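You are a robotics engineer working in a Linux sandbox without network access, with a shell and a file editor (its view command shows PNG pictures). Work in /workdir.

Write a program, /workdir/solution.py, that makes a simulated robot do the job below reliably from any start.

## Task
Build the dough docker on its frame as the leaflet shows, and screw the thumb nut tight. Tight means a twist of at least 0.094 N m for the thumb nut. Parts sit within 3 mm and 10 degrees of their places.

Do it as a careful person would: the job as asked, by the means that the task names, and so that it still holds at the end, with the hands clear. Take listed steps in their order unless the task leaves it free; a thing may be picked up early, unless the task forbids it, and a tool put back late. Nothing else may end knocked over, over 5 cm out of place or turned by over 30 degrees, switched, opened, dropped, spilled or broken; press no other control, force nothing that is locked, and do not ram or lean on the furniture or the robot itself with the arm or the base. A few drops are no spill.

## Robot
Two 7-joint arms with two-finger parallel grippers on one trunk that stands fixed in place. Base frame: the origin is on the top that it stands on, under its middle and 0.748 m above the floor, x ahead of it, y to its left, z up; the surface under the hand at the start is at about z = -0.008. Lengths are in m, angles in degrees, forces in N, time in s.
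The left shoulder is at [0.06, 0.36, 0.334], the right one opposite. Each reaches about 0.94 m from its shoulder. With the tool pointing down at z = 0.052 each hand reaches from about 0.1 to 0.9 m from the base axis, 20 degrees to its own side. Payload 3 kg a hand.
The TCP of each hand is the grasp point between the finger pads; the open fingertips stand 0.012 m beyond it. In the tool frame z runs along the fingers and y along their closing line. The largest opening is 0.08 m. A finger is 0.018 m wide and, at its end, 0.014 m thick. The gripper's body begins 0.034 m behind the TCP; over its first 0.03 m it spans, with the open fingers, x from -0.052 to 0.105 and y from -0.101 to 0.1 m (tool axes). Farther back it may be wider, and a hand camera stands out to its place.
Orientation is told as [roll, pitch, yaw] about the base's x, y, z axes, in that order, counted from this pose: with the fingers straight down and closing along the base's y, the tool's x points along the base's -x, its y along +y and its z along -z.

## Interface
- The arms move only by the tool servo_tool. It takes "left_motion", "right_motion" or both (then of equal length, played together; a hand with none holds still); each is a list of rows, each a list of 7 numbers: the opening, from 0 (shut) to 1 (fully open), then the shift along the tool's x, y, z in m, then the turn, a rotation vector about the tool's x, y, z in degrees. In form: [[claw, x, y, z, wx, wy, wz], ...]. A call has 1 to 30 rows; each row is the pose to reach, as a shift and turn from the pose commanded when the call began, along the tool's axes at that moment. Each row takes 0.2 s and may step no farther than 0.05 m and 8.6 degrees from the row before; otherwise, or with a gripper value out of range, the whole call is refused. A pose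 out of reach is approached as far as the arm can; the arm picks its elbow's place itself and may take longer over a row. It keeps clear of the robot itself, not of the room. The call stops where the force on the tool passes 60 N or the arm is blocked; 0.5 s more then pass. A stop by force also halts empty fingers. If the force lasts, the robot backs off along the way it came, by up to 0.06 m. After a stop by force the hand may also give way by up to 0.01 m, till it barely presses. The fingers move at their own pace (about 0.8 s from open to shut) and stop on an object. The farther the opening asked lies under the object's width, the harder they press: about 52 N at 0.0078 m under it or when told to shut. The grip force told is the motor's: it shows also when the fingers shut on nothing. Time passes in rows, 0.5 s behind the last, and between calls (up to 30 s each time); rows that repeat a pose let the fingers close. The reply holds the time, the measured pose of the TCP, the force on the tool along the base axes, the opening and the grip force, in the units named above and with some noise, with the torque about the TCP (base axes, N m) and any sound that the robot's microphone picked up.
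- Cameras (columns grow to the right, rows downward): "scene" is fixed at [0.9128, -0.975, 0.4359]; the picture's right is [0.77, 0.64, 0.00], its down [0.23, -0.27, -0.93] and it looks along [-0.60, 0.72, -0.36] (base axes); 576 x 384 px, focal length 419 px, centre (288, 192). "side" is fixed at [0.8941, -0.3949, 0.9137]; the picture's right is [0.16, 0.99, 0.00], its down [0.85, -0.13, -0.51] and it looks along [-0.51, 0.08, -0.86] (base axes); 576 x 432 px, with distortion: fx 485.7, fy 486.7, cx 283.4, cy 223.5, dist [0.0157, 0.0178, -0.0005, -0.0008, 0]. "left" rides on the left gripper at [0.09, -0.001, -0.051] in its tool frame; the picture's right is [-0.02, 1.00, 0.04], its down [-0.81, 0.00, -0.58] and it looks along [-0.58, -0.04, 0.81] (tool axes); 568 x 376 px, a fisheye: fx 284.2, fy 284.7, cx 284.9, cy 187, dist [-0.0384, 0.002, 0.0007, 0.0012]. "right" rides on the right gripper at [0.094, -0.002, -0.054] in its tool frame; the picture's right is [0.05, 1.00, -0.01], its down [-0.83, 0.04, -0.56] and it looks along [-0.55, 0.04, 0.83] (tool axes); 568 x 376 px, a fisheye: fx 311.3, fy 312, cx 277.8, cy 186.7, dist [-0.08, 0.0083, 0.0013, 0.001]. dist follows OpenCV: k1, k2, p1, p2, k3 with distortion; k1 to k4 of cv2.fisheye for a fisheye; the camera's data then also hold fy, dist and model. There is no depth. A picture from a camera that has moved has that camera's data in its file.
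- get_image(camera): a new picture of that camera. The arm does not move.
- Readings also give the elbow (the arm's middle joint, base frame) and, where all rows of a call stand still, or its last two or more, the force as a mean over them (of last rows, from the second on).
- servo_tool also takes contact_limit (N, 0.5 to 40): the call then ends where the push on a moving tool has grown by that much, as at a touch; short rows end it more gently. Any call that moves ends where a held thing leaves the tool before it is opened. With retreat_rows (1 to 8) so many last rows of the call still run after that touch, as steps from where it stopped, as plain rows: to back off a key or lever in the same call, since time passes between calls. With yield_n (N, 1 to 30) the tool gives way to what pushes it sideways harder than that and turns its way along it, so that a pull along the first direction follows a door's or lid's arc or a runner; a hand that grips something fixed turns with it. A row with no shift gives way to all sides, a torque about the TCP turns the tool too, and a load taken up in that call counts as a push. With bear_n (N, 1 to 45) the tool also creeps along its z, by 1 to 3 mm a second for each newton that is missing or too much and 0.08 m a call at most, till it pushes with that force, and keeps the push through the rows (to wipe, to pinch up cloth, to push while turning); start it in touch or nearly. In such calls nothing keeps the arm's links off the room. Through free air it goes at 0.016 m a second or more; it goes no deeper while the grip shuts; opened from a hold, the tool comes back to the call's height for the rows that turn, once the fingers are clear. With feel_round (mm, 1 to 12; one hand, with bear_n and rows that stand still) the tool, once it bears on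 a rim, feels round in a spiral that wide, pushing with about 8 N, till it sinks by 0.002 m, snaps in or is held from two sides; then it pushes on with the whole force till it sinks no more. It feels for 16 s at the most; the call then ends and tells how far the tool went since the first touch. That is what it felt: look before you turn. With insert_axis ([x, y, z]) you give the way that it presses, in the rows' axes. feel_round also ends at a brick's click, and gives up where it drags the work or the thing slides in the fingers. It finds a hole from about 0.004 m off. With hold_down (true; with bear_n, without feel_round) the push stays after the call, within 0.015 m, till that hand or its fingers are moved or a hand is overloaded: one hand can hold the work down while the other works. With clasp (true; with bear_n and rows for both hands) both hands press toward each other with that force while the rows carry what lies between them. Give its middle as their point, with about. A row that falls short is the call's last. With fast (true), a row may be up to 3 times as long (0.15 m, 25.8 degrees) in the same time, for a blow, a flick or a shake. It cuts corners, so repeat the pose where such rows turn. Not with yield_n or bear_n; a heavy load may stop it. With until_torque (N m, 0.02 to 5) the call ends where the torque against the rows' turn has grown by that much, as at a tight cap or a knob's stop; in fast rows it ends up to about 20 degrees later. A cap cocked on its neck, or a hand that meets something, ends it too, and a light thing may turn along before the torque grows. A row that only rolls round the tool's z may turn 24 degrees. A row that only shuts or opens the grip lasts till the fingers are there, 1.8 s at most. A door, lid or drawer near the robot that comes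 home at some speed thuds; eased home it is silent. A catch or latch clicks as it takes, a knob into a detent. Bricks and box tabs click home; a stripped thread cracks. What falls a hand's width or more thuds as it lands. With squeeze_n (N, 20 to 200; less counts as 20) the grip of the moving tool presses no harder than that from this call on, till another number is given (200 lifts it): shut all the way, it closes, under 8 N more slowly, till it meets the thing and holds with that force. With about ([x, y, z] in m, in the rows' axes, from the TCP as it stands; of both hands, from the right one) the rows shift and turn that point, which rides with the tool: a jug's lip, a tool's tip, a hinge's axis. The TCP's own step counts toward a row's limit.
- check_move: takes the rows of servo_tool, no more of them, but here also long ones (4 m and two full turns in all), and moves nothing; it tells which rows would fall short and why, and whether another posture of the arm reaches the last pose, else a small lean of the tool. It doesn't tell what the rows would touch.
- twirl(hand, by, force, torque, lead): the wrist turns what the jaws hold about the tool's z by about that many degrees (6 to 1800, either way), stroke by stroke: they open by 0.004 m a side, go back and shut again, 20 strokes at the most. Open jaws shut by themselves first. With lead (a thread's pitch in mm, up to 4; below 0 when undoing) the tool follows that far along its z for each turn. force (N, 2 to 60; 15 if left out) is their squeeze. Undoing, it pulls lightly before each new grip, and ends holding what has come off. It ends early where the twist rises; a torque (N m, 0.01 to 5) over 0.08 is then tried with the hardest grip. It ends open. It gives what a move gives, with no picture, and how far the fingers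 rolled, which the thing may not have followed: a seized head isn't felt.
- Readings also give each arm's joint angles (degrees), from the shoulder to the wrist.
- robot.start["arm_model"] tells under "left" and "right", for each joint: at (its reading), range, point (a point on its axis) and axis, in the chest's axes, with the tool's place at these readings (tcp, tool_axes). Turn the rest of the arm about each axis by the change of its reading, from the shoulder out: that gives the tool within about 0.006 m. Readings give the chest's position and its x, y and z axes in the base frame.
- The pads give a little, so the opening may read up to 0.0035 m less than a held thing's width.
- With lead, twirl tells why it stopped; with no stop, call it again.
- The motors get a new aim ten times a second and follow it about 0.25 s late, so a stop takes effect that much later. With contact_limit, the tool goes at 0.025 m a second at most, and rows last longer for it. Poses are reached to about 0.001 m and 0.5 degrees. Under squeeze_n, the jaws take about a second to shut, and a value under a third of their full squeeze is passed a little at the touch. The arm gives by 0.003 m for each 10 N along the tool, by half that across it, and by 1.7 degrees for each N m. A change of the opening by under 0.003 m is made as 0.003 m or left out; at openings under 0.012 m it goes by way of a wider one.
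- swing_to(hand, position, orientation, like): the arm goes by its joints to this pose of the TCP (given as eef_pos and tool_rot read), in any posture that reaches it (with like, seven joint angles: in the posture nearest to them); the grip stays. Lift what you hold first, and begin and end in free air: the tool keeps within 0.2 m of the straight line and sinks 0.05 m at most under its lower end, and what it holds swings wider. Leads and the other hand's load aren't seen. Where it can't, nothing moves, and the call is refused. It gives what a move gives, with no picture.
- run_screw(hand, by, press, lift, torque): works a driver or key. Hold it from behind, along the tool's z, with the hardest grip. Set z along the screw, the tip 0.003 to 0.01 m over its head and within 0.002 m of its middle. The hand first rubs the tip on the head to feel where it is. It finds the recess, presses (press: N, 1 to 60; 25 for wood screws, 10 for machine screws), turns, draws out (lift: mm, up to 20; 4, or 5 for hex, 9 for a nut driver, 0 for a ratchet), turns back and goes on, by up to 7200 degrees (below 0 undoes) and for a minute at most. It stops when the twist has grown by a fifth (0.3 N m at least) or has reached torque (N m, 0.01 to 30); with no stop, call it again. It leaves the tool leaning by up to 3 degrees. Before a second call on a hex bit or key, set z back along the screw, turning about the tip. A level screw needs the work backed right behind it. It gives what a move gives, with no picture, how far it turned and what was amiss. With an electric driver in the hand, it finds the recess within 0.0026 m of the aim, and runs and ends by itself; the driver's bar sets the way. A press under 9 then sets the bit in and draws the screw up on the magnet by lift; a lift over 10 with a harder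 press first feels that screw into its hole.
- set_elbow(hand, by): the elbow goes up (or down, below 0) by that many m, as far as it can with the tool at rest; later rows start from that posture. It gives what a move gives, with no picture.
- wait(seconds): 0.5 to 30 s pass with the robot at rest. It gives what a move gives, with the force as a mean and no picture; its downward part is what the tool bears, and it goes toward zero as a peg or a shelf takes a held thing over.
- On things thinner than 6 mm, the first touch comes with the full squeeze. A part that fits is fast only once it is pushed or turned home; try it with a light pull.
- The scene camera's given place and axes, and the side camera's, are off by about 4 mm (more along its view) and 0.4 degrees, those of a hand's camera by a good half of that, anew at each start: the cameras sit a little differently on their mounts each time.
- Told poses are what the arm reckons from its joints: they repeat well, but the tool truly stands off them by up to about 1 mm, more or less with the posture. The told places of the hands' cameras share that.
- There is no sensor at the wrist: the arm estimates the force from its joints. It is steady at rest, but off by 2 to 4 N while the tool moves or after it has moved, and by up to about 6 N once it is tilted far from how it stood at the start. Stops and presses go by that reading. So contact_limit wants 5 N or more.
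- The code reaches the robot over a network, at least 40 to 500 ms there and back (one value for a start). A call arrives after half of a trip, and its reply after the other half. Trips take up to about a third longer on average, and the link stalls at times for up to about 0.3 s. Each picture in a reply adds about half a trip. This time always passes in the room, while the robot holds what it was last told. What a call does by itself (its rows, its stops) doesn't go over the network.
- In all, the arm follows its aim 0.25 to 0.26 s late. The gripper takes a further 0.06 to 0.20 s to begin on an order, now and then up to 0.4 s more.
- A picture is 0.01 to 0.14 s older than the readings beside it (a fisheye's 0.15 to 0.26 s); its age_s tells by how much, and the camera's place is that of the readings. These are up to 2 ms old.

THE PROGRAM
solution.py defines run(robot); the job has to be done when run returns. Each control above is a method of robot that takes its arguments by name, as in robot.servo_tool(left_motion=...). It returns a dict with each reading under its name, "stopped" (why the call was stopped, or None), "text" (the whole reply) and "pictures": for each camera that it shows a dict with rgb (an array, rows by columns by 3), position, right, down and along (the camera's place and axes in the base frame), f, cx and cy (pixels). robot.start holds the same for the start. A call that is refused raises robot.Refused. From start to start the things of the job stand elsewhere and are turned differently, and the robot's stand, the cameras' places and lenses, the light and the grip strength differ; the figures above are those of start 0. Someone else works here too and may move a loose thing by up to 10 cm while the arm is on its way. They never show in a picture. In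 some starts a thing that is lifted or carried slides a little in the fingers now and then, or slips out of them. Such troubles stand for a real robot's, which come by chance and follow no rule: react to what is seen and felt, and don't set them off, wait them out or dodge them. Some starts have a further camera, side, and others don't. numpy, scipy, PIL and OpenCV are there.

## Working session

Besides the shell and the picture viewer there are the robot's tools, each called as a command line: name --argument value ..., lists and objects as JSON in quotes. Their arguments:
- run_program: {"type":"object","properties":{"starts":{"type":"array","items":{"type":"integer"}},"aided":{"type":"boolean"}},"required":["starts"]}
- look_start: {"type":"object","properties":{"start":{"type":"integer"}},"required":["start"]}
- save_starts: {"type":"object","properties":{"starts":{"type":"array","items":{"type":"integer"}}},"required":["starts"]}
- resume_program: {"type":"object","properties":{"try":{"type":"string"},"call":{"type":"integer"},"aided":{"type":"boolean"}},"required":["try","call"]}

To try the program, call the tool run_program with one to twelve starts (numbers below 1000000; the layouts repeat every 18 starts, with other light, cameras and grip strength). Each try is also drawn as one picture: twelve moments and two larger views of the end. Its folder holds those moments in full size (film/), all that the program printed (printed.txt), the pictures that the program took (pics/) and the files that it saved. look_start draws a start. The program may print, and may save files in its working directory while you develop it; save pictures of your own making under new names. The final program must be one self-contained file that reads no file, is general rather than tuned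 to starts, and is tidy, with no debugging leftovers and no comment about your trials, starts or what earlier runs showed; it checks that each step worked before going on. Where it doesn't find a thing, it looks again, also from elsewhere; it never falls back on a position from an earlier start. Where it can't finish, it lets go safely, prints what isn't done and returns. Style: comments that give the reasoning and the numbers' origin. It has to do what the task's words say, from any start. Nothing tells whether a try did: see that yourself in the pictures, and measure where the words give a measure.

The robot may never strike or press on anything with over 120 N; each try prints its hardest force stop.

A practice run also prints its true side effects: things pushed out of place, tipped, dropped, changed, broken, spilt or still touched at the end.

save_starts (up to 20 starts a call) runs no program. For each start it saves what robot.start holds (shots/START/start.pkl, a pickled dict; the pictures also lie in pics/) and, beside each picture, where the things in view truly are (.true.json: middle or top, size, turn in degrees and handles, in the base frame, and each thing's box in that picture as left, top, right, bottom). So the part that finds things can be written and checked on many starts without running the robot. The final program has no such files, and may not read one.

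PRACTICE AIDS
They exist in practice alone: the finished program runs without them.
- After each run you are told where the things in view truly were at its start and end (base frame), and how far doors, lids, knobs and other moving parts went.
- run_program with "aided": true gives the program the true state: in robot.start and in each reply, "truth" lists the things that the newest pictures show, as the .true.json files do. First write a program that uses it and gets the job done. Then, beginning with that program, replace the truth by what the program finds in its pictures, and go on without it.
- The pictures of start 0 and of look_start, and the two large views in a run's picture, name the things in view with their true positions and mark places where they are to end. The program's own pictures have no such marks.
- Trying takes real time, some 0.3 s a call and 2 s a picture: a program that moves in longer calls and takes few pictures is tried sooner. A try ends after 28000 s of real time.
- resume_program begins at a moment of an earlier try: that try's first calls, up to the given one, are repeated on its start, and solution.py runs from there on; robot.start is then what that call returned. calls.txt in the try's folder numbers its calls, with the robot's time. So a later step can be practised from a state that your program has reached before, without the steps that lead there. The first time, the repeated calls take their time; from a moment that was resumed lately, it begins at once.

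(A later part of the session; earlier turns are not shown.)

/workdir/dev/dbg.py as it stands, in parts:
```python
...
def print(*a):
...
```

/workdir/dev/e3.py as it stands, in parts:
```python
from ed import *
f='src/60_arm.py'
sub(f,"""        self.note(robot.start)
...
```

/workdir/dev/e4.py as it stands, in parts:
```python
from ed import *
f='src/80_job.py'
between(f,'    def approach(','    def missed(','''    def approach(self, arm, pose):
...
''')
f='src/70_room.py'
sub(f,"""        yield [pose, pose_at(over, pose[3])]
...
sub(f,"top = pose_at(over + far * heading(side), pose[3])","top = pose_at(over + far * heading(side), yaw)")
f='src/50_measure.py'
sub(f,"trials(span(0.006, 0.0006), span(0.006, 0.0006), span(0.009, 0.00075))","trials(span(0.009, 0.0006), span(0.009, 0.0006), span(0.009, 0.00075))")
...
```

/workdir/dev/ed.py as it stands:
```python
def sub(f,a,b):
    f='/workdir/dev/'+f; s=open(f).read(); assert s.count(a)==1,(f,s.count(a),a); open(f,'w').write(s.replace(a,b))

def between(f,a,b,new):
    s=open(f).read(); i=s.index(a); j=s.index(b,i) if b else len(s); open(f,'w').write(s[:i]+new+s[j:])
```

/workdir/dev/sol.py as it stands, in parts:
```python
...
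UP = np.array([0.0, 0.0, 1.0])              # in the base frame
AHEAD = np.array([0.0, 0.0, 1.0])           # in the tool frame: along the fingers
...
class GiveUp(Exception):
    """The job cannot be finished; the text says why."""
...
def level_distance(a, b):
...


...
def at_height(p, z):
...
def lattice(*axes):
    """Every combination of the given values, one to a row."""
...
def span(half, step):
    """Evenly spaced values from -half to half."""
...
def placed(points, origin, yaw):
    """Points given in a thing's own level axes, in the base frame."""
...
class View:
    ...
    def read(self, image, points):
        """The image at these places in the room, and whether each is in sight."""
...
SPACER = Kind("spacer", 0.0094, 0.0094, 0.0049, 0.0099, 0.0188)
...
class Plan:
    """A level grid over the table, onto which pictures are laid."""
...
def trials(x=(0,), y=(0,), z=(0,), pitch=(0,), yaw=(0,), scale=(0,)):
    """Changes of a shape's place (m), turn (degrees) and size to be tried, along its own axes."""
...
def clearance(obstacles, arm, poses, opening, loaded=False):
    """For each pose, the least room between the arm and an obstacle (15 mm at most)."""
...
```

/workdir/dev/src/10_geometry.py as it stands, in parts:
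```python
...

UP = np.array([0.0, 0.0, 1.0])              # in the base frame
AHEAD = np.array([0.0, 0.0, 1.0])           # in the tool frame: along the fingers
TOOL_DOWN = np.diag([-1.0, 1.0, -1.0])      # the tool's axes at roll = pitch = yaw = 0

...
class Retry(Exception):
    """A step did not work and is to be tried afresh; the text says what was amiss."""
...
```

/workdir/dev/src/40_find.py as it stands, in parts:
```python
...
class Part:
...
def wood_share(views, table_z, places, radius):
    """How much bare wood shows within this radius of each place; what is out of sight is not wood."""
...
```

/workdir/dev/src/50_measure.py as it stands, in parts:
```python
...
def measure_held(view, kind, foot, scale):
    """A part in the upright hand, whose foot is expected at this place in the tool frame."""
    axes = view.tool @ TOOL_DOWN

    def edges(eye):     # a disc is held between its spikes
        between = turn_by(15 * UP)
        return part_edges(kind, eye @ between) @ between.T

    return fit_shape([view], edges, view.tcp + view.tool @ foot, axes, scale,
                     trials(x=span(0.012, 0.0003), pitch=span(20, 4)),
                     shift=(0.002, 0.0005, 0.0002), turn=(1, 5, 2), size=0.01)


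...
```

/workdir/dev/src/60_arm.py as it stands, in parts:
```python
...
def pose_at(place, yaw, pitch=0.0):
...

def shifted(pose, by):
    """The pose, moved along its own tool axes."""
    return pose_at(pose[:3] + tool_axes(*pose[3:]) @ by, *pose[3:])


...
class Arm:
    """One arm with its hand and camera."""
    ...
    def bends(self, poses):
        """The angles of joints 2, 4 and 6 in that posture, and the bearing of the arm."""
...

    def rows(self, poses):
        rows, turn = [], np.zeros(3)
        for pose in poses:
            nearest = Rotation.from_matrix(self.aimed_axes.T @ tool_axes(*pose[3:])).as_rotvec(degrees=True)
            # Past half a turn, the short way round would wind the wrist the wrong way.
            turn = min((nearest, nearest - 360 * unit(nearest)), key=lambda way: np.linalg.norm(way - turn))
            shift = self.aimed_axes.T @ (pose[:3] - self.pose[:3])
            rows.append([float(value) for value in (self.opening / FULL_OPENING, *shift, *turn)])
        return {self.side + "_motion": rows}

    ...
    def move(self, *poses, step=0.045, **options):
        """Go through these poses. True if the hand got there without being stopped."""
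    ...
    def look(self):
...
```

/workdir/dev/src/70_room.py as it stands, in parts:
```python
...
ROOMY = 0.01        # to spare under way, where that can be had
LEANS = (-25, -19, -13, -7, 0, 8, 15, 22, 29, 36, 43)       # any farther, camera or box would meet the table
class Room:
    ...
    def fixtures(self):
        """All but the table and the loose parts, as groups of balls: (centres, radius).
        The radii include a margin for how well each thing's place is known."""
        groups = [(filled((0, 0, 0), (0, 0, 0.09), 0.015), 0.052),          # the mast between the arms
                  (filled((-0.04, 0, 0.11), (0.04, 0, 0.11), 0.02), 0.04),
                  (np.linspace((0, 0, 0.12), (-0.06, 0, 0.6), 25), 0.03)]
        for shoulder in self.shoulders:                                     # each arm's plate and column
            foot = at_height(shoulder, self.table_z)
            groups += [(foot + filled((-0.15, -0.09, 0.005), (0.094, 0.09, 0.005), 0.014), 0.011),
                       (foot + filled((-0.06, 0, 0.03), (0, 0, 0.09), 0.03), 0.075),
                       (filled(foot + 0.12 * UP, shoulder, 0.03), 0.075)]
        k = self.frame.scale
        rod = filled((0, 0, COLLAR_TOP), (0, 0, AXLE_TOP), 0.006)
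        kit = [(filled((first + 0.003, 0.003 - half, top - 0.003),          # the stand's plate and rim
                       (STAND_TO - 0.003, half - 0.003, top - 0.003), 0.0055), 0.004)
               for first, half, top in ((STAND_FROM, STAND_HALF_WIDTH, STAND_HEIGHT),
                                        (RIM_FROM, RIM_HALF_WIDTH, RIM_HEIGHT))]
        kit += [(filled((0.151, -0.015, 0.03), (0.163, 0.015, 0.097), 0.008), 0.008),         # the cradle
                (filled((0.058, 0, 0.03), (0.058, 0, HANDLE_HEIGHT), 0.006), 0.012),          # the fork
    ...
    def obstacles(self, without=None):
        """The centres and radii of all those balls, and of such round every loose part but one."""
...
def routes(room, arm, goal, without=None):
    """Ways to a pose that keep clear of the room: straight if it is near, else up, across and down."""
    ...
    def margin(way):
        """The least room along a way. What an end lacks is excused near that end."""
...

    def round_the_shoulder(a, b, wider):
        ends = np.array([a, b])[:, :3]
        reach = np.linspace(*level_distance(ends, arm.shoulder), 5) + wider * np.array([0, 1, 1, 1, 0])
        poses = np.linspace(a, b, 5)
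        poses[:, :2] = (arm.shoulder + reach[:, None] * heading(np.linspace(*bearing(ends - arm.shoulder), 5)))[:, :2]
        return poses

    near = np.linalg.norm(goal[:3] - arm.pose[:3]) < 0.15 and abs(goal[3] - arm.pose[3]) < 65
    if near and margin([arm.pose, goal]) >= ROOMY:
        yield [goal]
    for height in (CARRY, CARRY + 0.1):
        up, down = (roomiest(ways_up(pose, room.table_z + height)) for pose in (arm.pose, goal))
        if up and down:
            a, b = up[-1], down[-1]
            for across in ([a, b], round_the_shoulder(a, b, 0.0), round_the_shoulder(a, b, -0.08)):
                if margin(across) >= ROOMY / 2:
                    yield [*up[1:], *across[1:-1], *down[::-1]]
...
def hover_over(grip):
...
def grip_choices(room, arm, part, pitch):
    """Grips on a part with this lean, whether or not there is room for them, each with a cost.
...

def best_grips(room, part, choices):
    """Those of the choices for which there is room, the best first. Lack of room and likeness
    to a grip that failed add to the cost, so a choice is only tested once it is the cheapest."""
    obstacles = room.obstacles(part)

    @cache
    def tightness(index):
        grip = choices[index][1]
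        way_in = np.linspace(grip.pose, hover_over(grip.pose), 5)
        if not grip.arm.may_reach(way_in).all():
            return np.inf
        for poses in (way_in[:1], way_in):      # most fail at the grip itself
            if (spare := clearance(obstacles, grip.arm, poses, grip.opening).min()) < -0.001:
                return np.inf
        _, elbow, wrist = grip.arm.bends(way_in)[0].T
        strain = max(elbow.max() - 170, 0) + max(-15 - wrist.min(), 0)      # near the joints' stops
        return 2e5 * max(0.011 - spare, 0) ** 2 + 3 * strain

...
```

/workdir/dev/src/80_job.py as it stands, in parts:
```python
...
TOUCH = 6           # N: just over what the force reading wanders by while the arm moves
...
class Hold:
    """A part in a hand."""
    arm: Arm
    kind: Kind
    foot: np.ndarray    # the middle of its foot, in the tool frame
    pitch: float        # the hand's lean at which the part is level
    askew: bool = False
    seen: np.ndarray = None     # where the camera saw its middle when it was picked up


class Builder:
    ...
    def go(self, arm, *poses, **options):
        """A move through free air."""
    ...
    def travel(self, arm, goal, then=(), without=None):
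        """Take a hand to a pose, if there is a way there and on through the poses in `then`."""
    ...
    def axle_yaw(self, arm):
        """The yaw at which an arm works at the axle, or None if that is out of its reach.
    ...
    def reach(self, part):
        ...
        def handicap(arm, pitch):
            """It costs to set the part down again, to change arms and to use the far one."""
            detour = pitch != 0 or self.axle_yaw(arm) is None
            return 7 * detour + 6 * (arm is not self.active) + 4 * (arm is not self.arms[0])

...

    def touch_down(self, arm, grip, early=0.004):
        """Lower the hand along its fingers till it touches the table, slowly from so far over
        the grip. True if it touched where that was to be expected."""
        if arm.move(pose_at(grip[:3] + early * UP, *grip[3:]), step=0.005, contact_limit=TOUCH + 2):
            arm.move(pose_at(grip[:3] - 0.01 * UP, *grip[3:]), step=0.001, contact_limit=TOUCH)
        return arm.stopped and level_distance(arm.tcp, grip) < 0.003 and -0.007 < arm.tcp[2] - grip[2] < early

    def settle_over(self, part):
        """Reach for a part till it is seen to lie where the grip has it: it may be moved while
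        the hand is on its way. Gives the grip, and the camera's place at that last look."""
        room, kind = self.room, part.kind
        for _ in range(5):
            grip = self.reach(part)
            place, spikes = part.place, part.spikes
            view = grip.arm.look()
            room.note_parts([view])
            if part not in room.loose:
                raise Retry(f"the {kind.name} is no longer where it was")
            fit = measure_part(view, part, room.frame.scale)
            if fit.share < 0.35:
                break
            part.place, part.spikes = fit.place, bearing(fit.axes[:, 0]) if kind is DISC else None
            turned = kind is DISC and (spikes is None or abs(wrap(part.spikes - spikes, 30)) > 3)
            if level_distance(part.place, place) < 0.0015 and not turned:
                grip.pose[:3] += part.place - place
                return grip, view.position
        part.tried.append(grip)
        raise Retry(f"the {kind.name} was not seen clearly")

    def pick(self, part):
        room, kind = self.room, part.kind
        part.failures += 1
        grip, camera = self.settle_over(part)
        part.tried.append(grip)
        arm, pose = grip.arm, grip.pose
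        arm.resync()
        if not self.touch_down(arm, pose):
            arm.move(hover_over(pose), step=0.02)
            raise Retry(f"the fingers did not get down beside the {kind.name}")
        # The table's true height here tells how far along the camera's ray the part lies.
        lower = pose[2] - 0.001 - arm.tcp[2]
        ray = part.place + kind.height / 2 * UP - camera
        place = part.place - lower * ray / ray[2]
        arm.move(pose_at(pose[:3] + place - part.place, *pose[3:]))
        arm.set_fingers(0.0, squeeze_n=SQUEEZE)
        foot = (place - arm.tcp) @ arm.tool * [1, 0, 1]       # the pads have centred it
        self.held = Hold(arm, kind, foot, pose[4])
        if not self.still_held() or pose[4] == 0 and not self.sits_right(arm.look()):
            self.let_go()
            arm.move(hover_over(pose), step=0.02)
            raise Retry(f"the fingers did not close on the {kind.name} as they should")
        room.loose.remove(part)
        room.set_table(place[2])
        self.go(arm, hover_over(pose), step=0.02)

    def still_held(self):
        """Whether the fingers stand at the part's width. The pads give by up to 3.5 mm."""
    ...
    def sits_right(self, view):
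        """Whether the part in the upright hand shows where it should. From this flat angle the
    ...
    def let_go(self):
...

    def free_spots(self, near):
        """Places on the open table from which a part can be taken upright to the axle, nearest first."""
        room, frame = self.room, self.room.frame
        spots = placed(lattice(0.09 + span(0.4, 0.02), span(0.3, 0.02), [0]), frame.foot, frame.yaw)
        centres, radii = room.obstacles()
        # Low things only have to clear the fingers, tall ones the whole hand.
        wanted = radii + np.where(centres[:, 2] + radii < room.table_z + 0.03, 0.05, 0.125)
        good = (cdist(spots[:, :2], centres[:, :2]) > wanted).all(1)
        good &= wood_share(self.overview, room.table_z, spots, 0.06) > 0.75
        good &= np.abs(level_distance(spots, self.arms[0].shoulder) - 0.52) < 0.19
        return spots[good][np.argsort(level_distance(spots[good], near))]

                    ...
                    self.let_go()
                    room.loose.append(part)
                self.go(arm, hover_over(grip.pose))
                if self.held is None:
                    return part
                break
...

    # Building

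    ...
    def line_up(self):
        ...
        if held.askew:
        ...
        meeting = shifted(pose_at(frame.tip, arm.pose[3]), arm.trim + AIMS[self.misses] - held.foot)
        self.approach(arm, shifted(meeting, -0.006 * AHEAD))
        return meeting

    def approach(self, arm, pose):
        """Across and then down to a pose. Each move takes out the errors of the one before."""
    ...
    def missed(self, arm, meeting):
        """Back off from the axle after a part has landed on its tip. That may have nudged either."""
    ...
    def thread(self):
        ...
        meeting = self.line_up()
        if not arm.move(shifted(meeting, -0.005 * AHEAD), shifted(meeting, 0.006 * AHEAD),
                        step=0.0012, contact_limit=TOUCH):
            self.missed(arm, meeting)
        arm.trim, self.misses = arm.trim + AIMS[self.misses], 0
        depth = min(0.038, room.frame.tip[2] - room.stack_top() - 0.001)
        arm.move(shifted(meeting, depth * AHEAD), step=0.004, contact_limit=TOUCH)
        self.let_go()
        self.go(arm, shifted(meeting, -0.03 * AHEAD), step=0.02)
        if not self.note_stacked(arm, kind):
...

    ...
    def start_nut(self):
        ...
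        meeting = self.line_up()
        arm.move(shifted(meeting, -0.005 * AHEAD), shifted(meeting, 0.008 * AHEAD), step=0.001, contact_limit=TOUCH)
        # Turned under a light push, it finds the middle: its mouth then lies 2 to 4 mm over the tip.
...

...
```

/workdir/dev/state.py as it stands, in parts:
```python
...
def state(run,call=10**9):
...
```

```bash
cd /workdir/dev; grep -B5 "did not go onto" ../runs/022_start132/log.txt | grep -v swing | cut -c1-210 | head -40
```

```text
[218 411] held [ 296.8 -154.4  205.6] k 1.019 share 0.88 spacer true-fit [0.2 0.4 0.4] tilt 0 exp [ 0.1 -0.  13.2] got [-0.7 -0.1 13.3] rot [-0.2 -0.4 -0. ]
[218 411] tip [ 331.  -155.2  174.9] k 1.033 share 0.54 true-fit [-0.7  0.3  1.1] k 1.031 dyaw -0.0 tilt 1
[220 416] over [-0.7  0.2 -6.2]
[221 419]   servo_tool {'contact_limit': 6} [ 331.1 -155.3  185.4] F [0.1, 0.7, 2.9] T [-0.13, 0.05, -0.01] w 0.0192 touch
[222 421] PRINT Trying again: the spacer did not go onto the axle.
--
[326 612] held [ 366.8 -156.   206.5] k 1.037 share 0.52 spiked disc true-fit [0.2 1.  0.5] tilt 1 dyaw -0.5 exp [ 0.1  0.  13.3] got [ 1.   0.2 13.3] rot [0.1 1.  0.7]
[326 612] tip [ 331.5 -154.6  174.3] k 1.033 share 0.54 true-fit [-0.1 -0.3  1.7] k 1.031 dyaw -0.0 tilt 1
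[328 617] over [-0.7  0.9 -6.6]
[329 620]   servo_tool {'contact_limit': 6} [ 331.7 -154.3  186. ] F [0.1, 0.0, 2.2] T [-0.13, -0.07, -0.02] w 0.0514 touch
[330 622] PRINT Trying again: the spiked disc did not go onto the axle.
--
[497 916] held [ 296.9 -156.8  206.6] k 1.027 share 0.49 spiked disc true-fit [0.1 0.8 0.4] tilt 0 dyaw 0.5 exp [ 0.7 -0.  13.3] got [ 0.6 -0.3 13.3] rot [-0.5  0.3 -0.2]
[497 916] tip [ 332.  -155.4  174.7] k 1.033 share 0.53 true-fit [-0.6  0.4  1.3] k 1.031 dyaw -0.0 tilt 1
[499 921] over [ 0.2  0.5 -6.8]
[500 924]   servo_tool {'contact_limit': 6} [ 332.2 -154.1  185.9] F [0.9, 0.5, 2.7] T [-0.1, 0.0, 0.16] w 0.0514 touch
[501 926] PRINT Trying again: the spiked disc did not go onto the axle.
--
[549 1009] held [ 589.2 -328.1   -7.2] k 1.019 share 0.80 spacer true-fit [0.8 0.1 1.2] tilt 0 exp [-0.8 -0.  13.4] got [-1.9 -0.1 13.5] rot [-0.1 -0.9 -0. ]
[556 1020] held [ 297.4 -155.3  207. ] k 1.016 share 0.90 spacer true-fit [0.6 0.3 1. ] tilt 0 exp [-0.8 -0.  13.4] got [-1.9 -0.2 13.5] rot [-0.1 -0.8 -0. ]
[556 1020] tip [ 332.1 -155.2  174.5] k 1.033 share 0.49 true-fit [-0.7  0.2  1.5] k 1.031 dyaw -0.0 tilt 1
[558 1025] over [ 0.6  0.4 -6.5]
[559 1028]   servo_tool {'contact_limit': 6} [ 332.  -155.7  185.4] F [0.0, -2.9, 0.6] T [0.13, 0.04, 0.03] w 0.0189 touch
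[560 1031] PRINT Trying again: the spacer did not go onto the axle.
--
[623 1142] held [184.4 106.5  -7.1] k 1.035 share 0.56 spiked disc true-fit [-0.4  1.5  1.1] tilt 0 dyaw -0.2 exp [-0.1  0.  13.1] got [ 0.1  0.  13.1] rot [-0.2  0.7  0.1]
[630 1153] held [ 367.7 -155.1  206.2] k 1.025 share 0.48 spiked disc true-fit [0.3 1.1 0.8] tilt 0 dyaw -0.6 exp [-0.1  0.  13.1] got [-0.2 -0.1 13.1] rot [-0.   0.2  0.2]
[630 1153] tip [ 332.  -155.3  174.7] k 1.033 share 0.61 true-fit [-0.7  0.4  1.3] k 1.031 dyaw -0.0 tilt 1
[632 1158] over [-0.   0.1 -6.2]
[633 1161]   servo_tool {'contact_limit': 6} [ 331.8 -155.1  185.6] F [0.5, 0.1, 2.9] T [-0.13, -0.06, 0.1] w 0.0514 touch
[634 1163] PRINT Trying again: the spiked disc did not go onto the axle.
```

```bash
cd /workdir/dev; grep -n -A16 "slipped out" ../runs/022_start126/log.txt | cut -c1-200 | head -24; grep -n -B5 "slipped out" ../runs/022_start126/log.txt | cut -c1-330; grep -n -B3 "did not go onto" ../runs/022_start1{26,34,38}/log.txt | grep -v "PRINT\|over" | cut -d' ' -f3- | cut -c1-120
```

```text
172:[441 750] PRINT Trying again: the spiked disc slipped out of the fingers.
173-[442 752] PRINT Trying again: no hand can get at the spiked disc.
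174-[442 752] PRINT Trying again: no hand can get at the spiked disc.
175-[442 752] PRINT Trying again: no hand can get at the spiked disc.
176-[445 754]   new spiked disc [ 448.  -143.8] err 10
177-[448 759]   swing BAD [24.8, -6.9, 5.8, 143.7, 1.1, 43.3, -47.9] [ 30.6  -6.9   0.  143.8   0.   43.2 -47.1]
178-[449 761] reach spiked disc right [ 448.  -143.8    7.2] [77.7 15. ] aside 0 spare 11.0
179-[450 761] part [ 439.2 -142.1   -8.1] k 0.975 share 0.77 spiked disc true-fit [-1.2  0.1  0.1] tilt 0 dyaw -0.2
180-[452 764] reach spiked disc right [ 439.2 -142.1    7.2] [87.2 15. ] aside 0 spare 15.0
181-[453 764] part [ 439.1 -142.    -8.1] k 0.973 share 0.76 spiked disc true-fit [-1.1 -0.   0.1] tilt 0 dyaw -0.3
182-[455 772]   servo_tool {'contact_limit': 6} [ 438.6 -142.     5.9] F [-0.6, -1.1, -3.1] T [0.39, -0.23, 0.08] w 0.066 touch
183-[462 784]   servo_tool {'contact_limit': 6} [340.9 -62.2   6.9] F [-1.4, -3.1, -3.0] T [0.42, -0.16, 0.12] w 0.0497 touch
184-[467 790] reach spiked disc right [340.8 -62.3   5. ] [92.7  0. ] aside 0 spare 15.0
185-[468 790] part [341.5 -62.3  -8.4] k 0.984 share 0.72 spiked disc true-fit [-0.5 -0.7  0.4] tilt 0 dyaw 0.1
186-[470 793] reach spiked disc right [341.5 -62.3   5. ] [77.9  0. ] aside 0 spare 15.0
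187-[471 793] part [341.3 -62.7  -8.4] k 0.978 share 0.70 spiked disc true-fit [-0.3 -0.3  0.4] tilt 0 dyaw 0.0
188-[473 800]   servo_tool {'contact_limit': 6} [341.3 -62.3   4.2] F [-0.5, -2.9, -2.0] T [0.34, -0.1, -0.01] w 0.0667 touch
167-[431 731] reach spiked disc right [ 587.9 -560.9    5.3] [43.  0.] aside 0 spare 15.0
168-[432 731] part [ 587.6 -561.3   -8.1] k 0.979 share 0.74 spiked disc true-fit [-0.6  0.3  0.1] tilt 0 dyaw -0.1
169-[434 738]   servo_tool {'contact_limit': 6} [ 587.2 -561.5    4.3] F [-0.5, -2.5, -1.5] T [0.44, -0.09, 0.09] w 0.0662 touch
170-[437 742] held [ 586.9 -560.9   -8.3] k 0.981 share 0.50 spiked disc true-fit [ 0.1 -0.1  0.3] tilt 0 dyaw -0.6 exp [ 0.1 -0.  13.2] got [ 0.7  0.1 13.2] rot [ 0.4 -0.4  0.6]
171-[441 750]   servo_tool {} [ 403.7 -238.8  226.2] F [-0.2, -0.6, -1.9] T [0.24, -0.04, -0.02] w 0.0249 stopped in row 7 (right hand): the held thing left the tool; the commanded pose is now the measured one
172:[441 750] PRINT Trying again: the spiked disc slipped out of the fingers.
tip [ 373.7 -223.2  164.1] k 0.976 share 0.41 true-fit [-2.  -1.2 -0.1] k 0.974 dyaw -0.0 tilt 1
  servo_tool {'contact_limit': 6} [ 373.8 -223.6  175.3] F [0.0, -1.1, -2.4] T [0.24, 0.0, -0.01] w 0.0207 touch
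--
tip [ 374.5 -222.6  163. ] k 0.976 share 0.38 true-fit [-1.8 -1.8  1. ] k 0.974 dyaw -0.0 tilt 1
  servo_tool {'contact_limit': 6} [ 374.1 -222.7  175.2] F [-1.3, -1.8, -2.3] T [0.28, -0.11, 0.05] w 0.0205 touch
--
tip [434.1 182.6 161.7] k 0.944 share 0.36 true-fit [ 0.2 -1.8  3.3] k 0.945 dyaw -0.0 tilt 1
  servo_tool {'contact_limit': 6} [434.3 182.2 177.6] F [-0.9, 1.8, -0.6] T [-0.41, 0.21, -0.04] w 0.0197 touch
--
tip [ 356.6 -238.5  170.4] k 0.983 share 0.64 true-fit [-0.9 -0.7 -0.4] k 0.979 dyaw -0.0 tilt 0
  servo_tool {'contact_limit': 6} [ 356.7 -239.   181.6] F [1.1, 0.1, 1.6] T [0.03, 0.12, 0.06] w 0.0178 touch
--
tip [ 356.8 -238.2  171.1] k 0.983 share 0.60 true-fit [-1.  -2.  -1.1] k 0.979 dyaw -0.0 tilt 0
  servo_tool {'contact_limit': 6} [ 356.7 -239.5  181.4] F [2.2, -1.0, 2.0] T [0.09, 0.3, -0.01] w 0.0184 touch
```

```bash
cd /workdir/dev; cat src/40_find.py | sed -n 1,150p
```

```text
# ---------------------------------------------------------------------------
# The kit, and finding it by its colours
# ---------------------------------------------------------------------------

@dataclass(frozen=True)
class Kind:
    """A kind of part. Sizes are those of a kit of middling size, measured in close
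    pictures; a kit is larger or smaller as a whole, by Frame.scale."""
    name: str
    radius: float       # over everything
    face: float         # radius of the round top face
    bore: float         # radius of the bore's mouth
    height: float
    gripped: float      # its width between the pads


BUSH = Kind("end bush", 0.0109, 0.0109, 0.0051, 0.0078, 0.0216)
DISC = Kind("spiked disc", 0.0262, 0.0170, 0.0051, 0.0109, 0.0497)
SPACER = Kind("spacer", 0.0094, 0.0094, 0.0049, 0.0099, 0.0188)
NUT = Kind("thumb nut", 0.0148, 0.0140, 0.0, 0.0214, 0.0285)
KINDS = (BUSH, DISC, SPACER, NUT)

# The leaflet's steps 2 to 9, from the collar up; step 10 is the nut.
STACK = [BUSH] + [DISC, SPACER] * 5 + [DISC, BUSH]

# The frame in its stand: heights over the table, lengths from the axle toward the handle.
AXLE_RADIUS, AXLE_TOP, THREAD_LENGTH, COLLAR_TOP = 0.0039, 0.176, 0.0122, 0.0338
HANDLE_HEIGHT, HANDLE_FROM, HANDLE_TO, HANDLE_RADIUS = 0.092, 0.088, 0.201, 0.0126
STAND_FROM, STAND_TO, STAND_HALF_WIDTH, STAND_HEIGHT = -0.029, 0.211, 0.0312, 0.010
RIM_FROM, RIM_HALF_WIDTH, RIM_HEIGHT = -0.018, 0.0196, 0.0224

# The leaflet's card, in shares of its width: how far its top edge lies behind and over its foot.
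LEAFLET_DEPTH, LEAFLET_HEIGHT = 0.365, 0.632


@dataclass(eq=False)
class Part:
    kind: Kind
    place: np.ndarray           # the middle of its foot
    spikes: float = None        # the bearing of a disc's spike, once seen from near by
    failures: int = 0           # how often a hand set out for it in vain
    tried: list = field(default_factory=list)       # the grips that failed


@dataclass
class Frame:
    foot: np.ndarray            # on the table, under the axle
    yaw: float                  # from the axle toward the handle
    scale: float = 1.0
    tip: np.ndarray = None      # the top of the axle, once seen from near by


def ramp(value, zero, one):
    return np.clip((value - zero) / (one - zero), 0.0, 1.0).astype(np.float32)


def colour_maps(view, table_z):
    """For each pixel, how much it looks like each material (0 to 1).

    Colours are taken against the wooden top, the commonest warm colour in the picture.
    """
    if not hasattr(view, "maps"):
        colours, seen = view.read(view.log, lattice(span(0.45, 0.01) + 0.35, span(0.7, 0.01), [table_z]))
        colours = colours[seen]
        warmth = colours[:, 0] - colours[:, 2]
        wood = np.median(colours[np.abs(warmth - np.percentile(warmth, 90)) < 0.16], 0)
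        red, green, blue = np.moveaxis(cv2.GaussianBlur(view.log, (0, 0), 0.6) - wood, -1, 0)
        light = (red + green + blue) / 3
        cool = ramp(blue - red, 0.12, 0.22)
        bluish = ramp(blue - red, 0.55, 0.8)
        reddish = ramp(red - green, 0.25, 0.45) * ramp(green - blue, 0.4, 0.25)
        brassy = ramp(green - blue, 0.1, 0.3)
        dark = ramp(light, -0.4, -0.65)
        view.maps = {
            "wood": (1 - cool) * (1 - reddish) * (1 - brassy) * ramp(light, -1.0, -0.7),
            "red": reddish,
            BUSH: brassy,
            DISC: cool * (1 - bluish) * ramp(light, -0.25, 0.0),
            SPACER: bluish,
            NUT: dark * ramp(blue - red, 0.05, 0.15) * (1 - bluish)}
    return view.maps


class Plan:
    """A level grid over the table, onto which pictures are laid."""

    def __init__(self, low, high, cell):
        self.cell = cell
        x, y = np.arange(low[0], high[0], cell), np.arange(low[1], high[1], cell)
        self.points = lattice(x, y, [0.0]).reshape(len(x), len(y), 3)

    def lay(self, view, material, table_z, height):
        """A material's map, for things at this height, and where the view has sight."""
        value, seen = view.read(colour_maps(view, table_z)[material], self.points + (table_z + height) * UP)
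        return value * seen, seen.astype(np.float32)

    def mean(self, views, material, table_z, height):
        layers = [self.lay(view, material, table_z, height) for view in views]
        return sum(value for value, _ in layers) / (sum(seen for _, seen in layers) + 0.3)

    def over(self, layer, inside, reach):
        """The mean of a layer over a shape, with that shape's origin at every cell in turn."""
        steps = np.arange(-int(reach / self.cell) - 1, int(reach / self.cell) + 2) * self.cell
        kernel = inside(*np.meshgrid(steps, steps, indexing="ij")).astype(np.float32)
        return cv2.filter2D(layer, -1, kernel / kernel.sum(), borderType=cv2.BORDER_CONSTANT)

    def over_ring(self, layer, inner, outer):
        return self.over(layer, lambda x, y: (np.hypot(x, y) >= inner) & (np.hypot(x, y) <= outer), outer)

    def over_strip(self, layer, yaw, along, across):
        c, s, _ = heading(yaw)

        def within(value, limits):
            return ramp(np.minimum(value - limits[0], limits[1] - value), -self.cell / 2, self.cell / 2)

        return self.over(layer, lambda x, y: within(c * x + s * y, along) * within(c * y - s * x, across),
                         np.hypot(np.abs(along).max(), np.abs(across).max()))

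    def best(self, score_at, choices):
        """The highest score over all cells and choices, with its place and its choice."""
        found = []
        for choice in choices:
            score = score_at(*choice)
            cell = np.unravel_index(score.argmax(), score.shape)
            found.append((float(score[cell]), self.points[cell], choice))
        return max(found, key=lambda entry: entry[0])


BENCH_LOW, BENCH_HIGH = (-0.15, -0.9), (1.05, 0.9)      # all that the hands can reach


def find_frame(views, table_z):
    """The frame: a red handle over one end of a long grey stand."""
    def search(plan, choices):
        red = plan.mean(views, "red", table_z, HANDLE_HEIGHT)
        solid = 1 - plan.mean(views, "wood", table_z, 0.006)

        def score(yaw, k):
            def standing_out(layer, first, last, half):
                inner = plan.over_strip(layer, yaw, (first, last), (-half, half))
                wider = plan.over_strip(layer, yaw, (first - 0.012, last + 0.012), (-half - 0.012, half + 0.012))
                return 0.3 * inner + inner - wider

            return (2 * standing_out(red, HANDLE_FROM * k, HANDLE_TO * k, HANDLE_RADIUS * k)
                    * standing_out(solid, STAND_FROM * k, STAND_TO * k, STAND_HALF_WIDTH * k))

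        return plan.best(score, choices)

    _, place, (yaw, _) = search(Plan(BENCH_LOW, BENCH_HIGH, 0.006), lattice(np.arange(0, 360, 5), [1.0]))
    score, place, (yaw, scale) = search(Plan(place - 0.27, place + 0.27, 0.002),
```

```bash
cd /workdir/dev; cp -r src src_bak3; cat > /tmp/e.py <<'E'
import sys; sys.path.insert(0,'/workdir/dev')
from ed import *
J='src/80_job.py'; R='src/70_room.py'; A='src/60_arm.py'
# D
sub(R,'''        for shoulder in self.shoulders:                                     # each arm's plate and column
''','''        for shoulder in self.shoulders:     # each arm's plate, and its column, from which the robot keeps 2 cm
''')
sub(R,"(0, 0, 0.09), 0.03), 0.075),","(0, 0, 0.09), 0.03), 0.09),")
sub(R,"shoulder, 0.03), 0.075)]","shoulder, 0.03), 0.09)]")
# B, C
sub(R,'''def best_grips(room, part, choices):
    """Those of the choices for which there is room, the best first. Lack of room and likeness
    to a grip that failed add to the cost, so a choice is only tested once it is the cheapest."""''',
'''def best_grips(room, part, choices, least_room=-0.001):
    """Those of the choices for which there is room, the best first. Lack of room and likeness
    to a grip that failed add to the cost, so a choice is only tested once it is the cheapest."""''')
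sub(R,"grip.opening).min()) < -0.001:","grip.opening).min()) < least_room:")
sub('src/40_find.py','''    failures: int = 0 ''','''    laid: bool = False          # whether a hand set it down here, to be taken anew
    failures: int = 0 ''')
sub(J,"return 7 * detour + 6","return (40 if part.laid else 7) * detour + 6")
between('/workdir/dev/'+J,'    def free_spots','    # Building','''    def free_spots(self, arm):
        """Places on the open table in easy reach of this arm and of the one at the axle, nearest first."""
        room, frame = self.room, self.room.frame
        spots = placed(lattice(0.09 + span(0.45, 0.03), span(0.36, 0.03), [0]), frame.foot, frame.yaw)
        for user, farthest in ((self.arms[0], 0.7), (arm, 0.76)):
            reach = level_distance(spots, user.shoulder)
            spots = spots[(reach > 0.35) & (reach < farthest)]
        centres, radii = room.obstacles()
        spots = spots[(cdist(spots[:, :2], centres[:, :2]) > radii + 0.045).all(1)]
        spots = spots[wood_share(self.overview, room.table_z, spots, 0.055) > 0.75]
        return spots[np.argsort(level_distance(spots, arm.tcp))]

    def plain_grips(self, arm, part, pitch):
        """Grips on a part's middle that have room to spare."""
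        choices = [(cost, grip) for cost, grip in grip_choices(self.room, arm, part, pitch)
                   if level_distance(grip.pose, part.place) < 0.001]
        return best_grips(self.room, part, choices, ROOMY)

    def set_down(self):
        """Put the held part where an upright hand can take it to the axle. Gives it as a loose part."""
        room, held, arm = self.room, self.held, self.held.arm
        for spot in self.free_spots(arm):
            part = Part(held.kind, spot, laid=True)
            # Of three neighbouring grips one will suit a disc, however its spikes come to lie.
            if len(list(islice(self.plain_grips(self.arms[0], part, 0), 3))) < 3:
                continue
            for grip in islice(self.plain_grips(arm, part, held.pitch), 2):
                if not self.travel(arm, hover_over(grip.pose), [grip.pose]):
                    continue
                if self.lower_hand(arm, grip.pose, 0.012 if held.askew else 0.005):
                    arm.move(pose_at(arm.tcp + 0.001 * UP, *grip.pose[3:]))
                    part.place = at_height(arm.tcp + arm.tool @ held.foot, room.table_z)
                    self.let_go()
                    room.loose.append(part)
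                self.go(arm, hover_over(grip.pose))
                if self.held is None:
                    return part
                break
        raise GiveUp("there is no room to set a part down")

''')
# A
between('/workdir/dev/'+J,'    def touch_down','    def settle_over','''    def lower_hand(self, arm, grip, early=0.004):
        """Lower the hand along its fingers, slowly from so far over the grip, till it touches the table.
        True if that was where expected. A cramped arm cannot feel gently, so it stops 2 mm short."""
        free = arm.move(raised(grip, early), step=0.005, contact_limit=TOUCH + 2)
        if arm.cramped():
            return free and arm.move(raised(grip, 0.002), step=0.001, contact_limit=TOUCH)
        if free:
            arm.move(raised(grip, -0.01), step=0.001, contact_limit=TOUCH)
        return arm.stopped and level_distance(arm.tcp, grip) < 0.003 and -0.007 < arm.tcp[2] - grip[2] < early

''')
sub(J,"if not self.touch_down(arm, pose):","if not self.lower_hand(arm, pose):")
sub(J,'''        # The table's true height here tells how far along the camera's ray the part lies.
        lower = pose[2] - 0.001 - arm.tcp[2]
        ray = part.place + kind.height / 2 * UP - camera
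        place = part.place - lower * ray / ray[2]
        arm.move(pose_at(pose[:3] + place - part.place, *pose[3:]))
''','''        place, touched = part.place, arm.stopped is not None
        if touched:     # the table's true height here tells how far along the camera's ray the part lies
            ray = place + kind.height / 2 * UP - camera
            place = place + (arm.tcp[2] + 0.001 - pose[2]) * ray / ray[2]
            arm.move(pose_at(pose[:3] + place - part.place, *pose[3:]))
''')
sub(J,"self.held = Hold(arm, kind, foot, pose[4])","self.held = Hold(arm, kind, foot, pose[4], askew=not touched)")
sub(J,"if not self.still_held() or pose[4] == 0 and not self.sits_right(arm.look()):","if not self.still_held() or touched and pose[4] == 0 and not self.sits_right(arm.look()):")
sub(J,"    askew: bool = False\n","    askew: bool         # whether it may sit otherwise than that\n")
sub(A,'''def shifted(pose, by):''','''def raised(pose, by):
    return pose_at(pose[:3] + by * UP, *pose[3:])


def shifted(pose, by):''')
sub(A,'''    def rows(self, poses):''','''    def cramped(self):
        """Whether the arm is folded nearly to its stop, or has its elbow thrown out sideways."""
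        return self.joints[3] > 166 or abs(self.joints[2]) > 60

    def rows(self, poses):''')
# E
sub(J,'''        if not arm.move(shifted(meeting, -0.005 * AHEAD), shifted(meeting, 0.006 * AHEAD),
                        step=0.0012, contact_limit=TOUCH):
            self.missed(arm, meeting)
''','''        entered = raised(meeting, -0.006)
        if not arm.move(raised(meeting, 0.005), entered, step=0.0012, contact_limit=TOUCH):
            # If the tip is in the bore's chamfer already, a firmer push centres the two.
            if arm.tcp[2] > meeting[2] - 0.001 or not arm.move(entered, step=0.001, contact_limit=2 * TOUCH):
                self.missed(arm, meeting)
''')
sub(J,"self.approach(arm, shifted(meeting, -0.006 * AHEAD))","self.approach(arm, raised(meeting, 0.006))")
sub(J,"arm.move(shifted(meeting, depth * AHEAD), step","arm.move(raised(meeting, -depth), step")
sub(J,"self.go(arm, shifted(meeting, -0.03 * AHEAD), step=0.02)","self.go(arm, raised(meeting, 0.03), step=0.02)")
sub(J,"arm.move(shifted(meeting, -0.005 * AHEAD), shifted(meeting, 0.008 * AHEAD), step","arm.move(raised(meeting, 0.005), raised(meeting, -0.008), step")
# F
sub('src/50_measure.py','''trials(x=span(0.012, 0.0003), pitch=span(20, 4)),
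                     shift=(0.002, 0.0005, 0.0002), turn=(1, 5, 2), size=0.01)''','''trials(x=span(0.012, 0.0003)),
                     shift=(0.002, 0.0005, 0.0002), turn=(1, 2, 2), size=0.01)''')
E
python3 /tmp/e.py; python3 build.py; grep -n AHEAD src/*.py | cut -c1-140; cat rec.py
```

```text
src/10_geometry.py:15:AHEAD = np.array([0.0, 0.0, 1.0])           # in the tool frame: along the fingers
from sol import *; import pickle
np.set_printoptions(precision=1, suppress=True, linewidth=200)
def unpack(a):
    if isinstance(a,list): return [unpack(b) for b in a]
    if isinstance(a,tuple) and isinstance(a[0],str):
        if a[0]=='VIEW':
            _,pic,tcp,tool,op,off,truth,call=a
            v=View(pic) if op is None else hand_view(pic,tcp,tool,op,off)
            v.truth=truth; v.call=call; v.rgb=np.asarray(pic['rgb']); v.picture=pic; v.opening=op; v.offset=off; return v
        if a[0]=='KIND': return [k for k in KINDS if k.name==a[1]][0]
        cls=globals()[a[0]]; o=cls.__new__(cls); o.__dict__.update({k:unpack(v) for k,v in a[1].items()}); return o
    return a
def records(run,name=None):
    import glob
    for r in pickle.load(open(glob.glob(f'/workdir/runs/{run}*/rec.pkl')[0],'rb')):
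        if name in(None,r[0]): yield r[0],unpack(r[1]),unpack(r[2])
def thing(v,name,near=None):
    ts=[t for t in v.truth or [] if t['name']==name]
    return ts and (ts[0] if near is None else min(ts,key=lambda t:np.linalg.norm(np.array(t['centre'])-near)))
def crop(v,centre,half,zoom,edges=(),rot=True):
    u=v.project(centre); M=np.array([[zoom,0,(half-u[0])*zoom],[0,zoom,(half-u[1])*zoom]],float)
    im=cv2.warpAffine(v.rgb[:,:,::-1].copy(),M,(2*half*zoom,2*half*zoom),flags=cv2.INTER_CUBIC)
    for e,c in zip(edges,[(0,255,0),(0,0,255),(255,0,255)]):
        for p in v.project(e[:,0] if e.ndim==3 else e): cv2.circle(im,tuple(np.round(M@[*p,1]).astype(int)),1,c,-1)
    return cv2.rotate(im,cv2.ROTATE_180) if rot else im
def posed(fit,fn,v): return fit.place+fit.scale*fn((v.position-fit.place)@fit.axes/fit.scale)@fit.axes.T
def true_frame(v):
    t=thing(v,'docker frame'); k=t['size'][0]/.2105
    return at_height(np.array(t['centre'])-heading(t['yaw'])*.0958*k,t['foot_top_z'][1]),k,t['yaw']
R14=['014_start%d'%s for s in(18,19,20,21,22,23,24,25,26,29,30,31)]
def views_of(run,last=10**9,first=1):
    from truth import runpics,load
    ps=runpics(run); d=load(int(run.split('start')[1]))[0]; out=[]
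    for p in ps:
        n,cam=p['name'].split('_')
        if not first<=int(n)<=last: continue
        if cam in('left','right'):
            q=View(d['pictures'][cam]); v=View(p); T0=tool_axes(*d[cam+'_tool_rot'][::-1]); tool=v.axes.T@q.axes@T0; tcp=v.position-tool@((q.position-d[cam+'_eef_pos'])@T0)
            v=hand_view(p,tcp,tool,.08,np.zeros(3))
        else: v=View(p)
        v.rgb=p['rgb']; out.append(v)
    return out
```

```bash
cd /workdir/dev; cat > /tmp/e.py <<'E'
import sys; sys.path.insert(0,'/workdir/dev')
from ed import *
J='src/80_job.py'; R='src/70_room.py'; A='src/60_arm.py'
sub('src/10_geometry.py','''UP = np.array([0.0, 0.0, 1.0])              # in the base frame
AHEAD = np.array([0.0, 0.0, 1.0])           # in the tool frame: along the fingers
''','''UP = np.array([0.0, 0.0, 1.0])
''')
between('/workdir/dev/'+J,'    def set_down','    # Building','''    def resting_places(self):
        """The held part as it might lie, each time with the grip for setting it down there: best
        where an upright hand can take it to the axle, at worst where it came from."""
        held = self.held
        for spot in self.free_spots(held.arm):
            part = Part(held.kind, spot, laid=True)
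            if len(list(islice(self.plain_grips(self.arms[0], part, 0), 3))) == 3:      # spikes rule out some
                for grip in islice(self.plain_grips(held.arm, part, held.pitch), 2):
                    yield part, grip
        yield held.source

    def set_down(self):
        """Put the held part on the table. Gives it as a loose part."""
        room, held, arm = self.room, self.held, self.held.arm
        early = 0.012 if held.askew else 0.005
        for part, grip in self.resting_places():
            if not self.travel(arm, hover_over(grip.pose), [grip.pose]):
                continue
            if self.lower_hand(arm, grip.pose, early):
                arm.move(raised(arm.pose, 0.001))
                part.place = at_height(arm.tcp + arm.tool @ held.foot, room.table_z)
                self.let_go()
                room.loose.append(part)
            self.go(arm, hover_over(grip.pose))
            if self.held is None:
                return part
            early = min(early + 0.01, 0.03)     # either something lies there, or the part hangs low
        raise Retry("there is no room to set a part down")

''')
sub(J,"pose[4], askew=not touched)","pose[4], not touched, (part, grip))")
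sub(J,"otherwise than that\n","otherwise than that\n    source: tuple       # the part as it lay, and the grip that took it\n")
sub(R,'''    near = np.linalg.norm(goal[:3] - arm.pose[:3]) < 0.15 and abs(goal[3] - arm.pose[3]) < 65
    if near and margin([arm.pose, goal]) >= ROOMY:''','''    near = 0.03 if arm.cramped() else 0.15      # only up high can an arm be straightened
    if (np.linalg.norm(goal[:3] - arm.pose[:3]) < near and abs(goal[3] - arm.pose[3]) < 65
            and margin([arm.pose, goal]) >= ROOMY):''')
E
python3 /tmp/e.py; python3 build.py; cat > t_sd.py <<'E'
from state import *; import sys,time
np.set_printoptions(precision=2)
Arm.can_follow=lambda s,p:True
for s in sys.argv[1:]:
    b=state('022_start'+s,60); room=b.room; out=[]; t0=time.time()
    for p in list(room.loose):
        g=next(best_grips(room,p,[(c+7*(pitch!=0 or b.axle_yaw(a) is None)+10*(a is not b.arms[0]),g) for a in b.arms for pitch in LEANS for c,g in grip_choices(room,a,p,pitch)]),None)
        if g is None: out.append('NOGRIP %s'%p.place[:2]); continue
        a=g.arm
        if g.pose[4]==0 and b.axle_yaw(a) is not None: continue
        room.loose.remove(p); a.pose=hover_over(g.pose); a.tcp=a.pose[:3]; a.opening=0; a.width=p.kind.gripped; a.joints=[0,0,0,a.bends(a.pose[None])[0][0,1]]
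        b.held=Hold(a,p.kind,np.zeros(3),g.pose[4],False,(p,g)); t=time.time()
        for i,(q,h) in enumerate(b.resting_places()):
            if next(routes(room,a,hover_over(h.pose)),None) is not None: break
        out.append('%d/%.0f:%s#%d %.2fm %.1fs'%(b.arms.index(a),g.pose[4],'' if q.laid else 'BACK',i,level_distance(q.place,p.place),time.time()-t)); room.loose.append(p)
    print(s,out,flush=True)
E
(python3 t_sd.py 126 131 132 134 136 138 > /tmp/a &  python3 t_sd.py 139 143 145 146 147 151 > /tmp/b; wait); cat /tmp/a /tmp/b
```

```text
126 ['0/22:#0 0.06m 0.2s', '0/-7:#0 0.12m 0.1s', '0/15:#0 0.10m 0.1s', '0/43:#0 0.18m 0.7s', '0/-25:#0 0.12m 0.1s', '0/43:#0 0.22m 0.3s', '0/22:#0 0.17m 0.1s', 'NOGRIP [0.08 0.57]']
131 ['0/-7:#0 0.10m 0.1s', '1/-7:BACK#0 0.00m 0.6s', '0/8:#0 0.03m 0.0s', '0/22:#0 0.12m 0.3s', '0/-25:#0 0.16m 0.3s', '0/-25:#0 0.07m 0.2s', '0/-25:#0 0.16m 0.1s', '0/36:#0 0.33m 0.5s']
132 ['0/8:#0 0.03m 0.1s', '0/22:#0 0.06m 0.1s', '0/29:#0 0.17m 0.1s', '0/43:#0 0.17m 0.2s', '0/-25:#0 0.11m 0.1s']
134 ['0/15:#0 0.07m 0.1s', '0/29:#0 0.21m 0.1s', '0/-25:#0 0.08m 0.1s', 'NOGRIP [-0.06 -0.03]', '1/43:#4 0.33m 3.6s']
136 ['0/8:#0 0.05m 0.2s', '0/22:#0 0.08m 0.2s', '0/-19:#0 0.08m 0.2s', '1/-19:#0 0.19m 0.2s', '0/22:#0 0.09m 0.2s', '0/-13:#0 0.10m 0.1s', '0/-7:#0 0.09m 0.1s']
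138 ['0/29:#0 0.08m 0.2s', '0/22:#0 0.04m 0.1s', '0/43:#0 0.27m 0.2s', '0/36:#0 0.18m 0.1s', '0/15:#0 0.07m 0.1s', '0/43:#0 0.04m 0.1s']
139 ['0/8:#0 0.04m 0.3s', '0/29:#0 0.26m 0.1s', '0/-25:#0 0.06m 0.1s', '0/43:#0 0.16m 0.1s', '1/22:#0 0.25m 0.1s', '0/15:#0 0.16m 0.3s', '0/43:#0 0.11m 0.1s']
143 ['0/8:#0 0.03m 0.2s', '0/-25:#0 0.05m 0.0s', '0/15:#0 0.11m 0.0s', '0/43:#0 0.23m 0.1s', '0/15:#0 0.14m 0.1s', '1/-19:#0 0.12m 0.1s', '0/36:#0 0.05m 0.2s']
145 ['0/29:#0 0.06m 0.2s', '0/15:#0 0.18m 0.2s', '0/15:#0 0.12m 0.0s', '0/43:#0 0.06m 0.2s', '0/22:#0 0.12m 0.1s']
146 ['0/8:#0 0.02m 0.1s', '0/15:#0 0.13m 0.0s', '0/22:#0 0.09m 0.1s', '0/29:#0 0.15m 0.1s', '0/8:#0 0.06m 0.1s', '0/-19:#0 0.12m 0.3s', '0/-13:#0 0.08m 0.1s', '0/22:#0 0.22m 0.1s']
147 ['0/22:#0 0.07m 0.3s', '0/15:#0 0.09m 0.1s', '0/29:#0 0.15m 0.1s', '0/15:#0 0.15m 0.1s', '0/29:#0 0.14m 0.1s', '0/43:#0 0.05m 0.1s', '0/43:#0 0.03m 0.1s']
151 ['0/29:#0 0.14m 0.2s', '0/22:#0 0.11m 0.0s', '0/15:#0 0.05m 0.2s', '0/-25:#0 0.16m 0.1s', '0/43:#0 0.27m 0.1s']
```

```bash
cd /workdir/dev; cat > t_map.py <<'E'
from state import *; import sys
def draw(b,marks=(),f='../view/a.png'):
    room=b.room; pl=Plan((-.15,-.7),(.85,.7),.002); im=0; w=0
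    for v in b.overview:
        c=[v.read(v.rgb[...,i].astype(np.float32),pl.points+room.table_z*UP) for i in (2,1,0)]; im=im+np.stack([x*s for x,s in c],-1); w=w+c[0][1]
    im=(im/np.maximum(w,1)[...,None]).astype(np.uint8).copy(); px=lambda p:(int((p[1]+.7)/.002),int((p[0]+.15)/.002))
    for p,r in zip(*room.obstacles()): cv2.circle(im,px(p),0,(0,0,255),-1)
    for P,c in marks:
        for p in P: cv2.circle(im,px(p),3,c,-1)
    cv2.imwrite(f,im[::-1,::-1])
if __name__=='__main__':
    b=state('022_start131',60); room=b.room; a=b.arms[1]
    p=min(room.loose,key=lambda p:level_distance(p.place,[.337,.251,0])); room.loose.remove(p)
    S=b.free_spots(a); up=[s for s in S if len(list(islice(b.plain_grips(b.arms[0],Part(SPACER,s),0),3)))==3]; me=[s for s in S if next(b.plain_grips(a,Part(SPACER,s),-7),None)]
    draw(b,[(S,(255,255,255)),(up,(0,255,0)),(me,(255,0,0))])
    for g in islice(best_grips(room,p,[(c,g) for pitch in LEANS for c,g in grip_choices(room,b.arms[0],p,pitch)]),5): print(g.pose[3:],g.opening*1e3,1e3*clearance(room.obstacles(p),g.arm,np.linspace(g.pose,hover_over(g.pose),5),g.opening))
E
python3 t_map.py
```

```text
[-87.9  -7. ] 32.800000000000004 [0.9 3.9 4.8 5.5 1.5]
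[-27.9   0. ] 80.0 [0.7 0.7 0.7 0.7 0.7]
[-27.9   0. ] 56.400000000000006 [-0.5 -0.5 -0.5 -0.5  0.7]
[-42.9   0. ] 56.400000000000006 [-0.5 -0.5 -0.5 -0.5  0.6]
[-57.9   0. ] 80.0 [3.8 3.  3.  3.  0.6]
```

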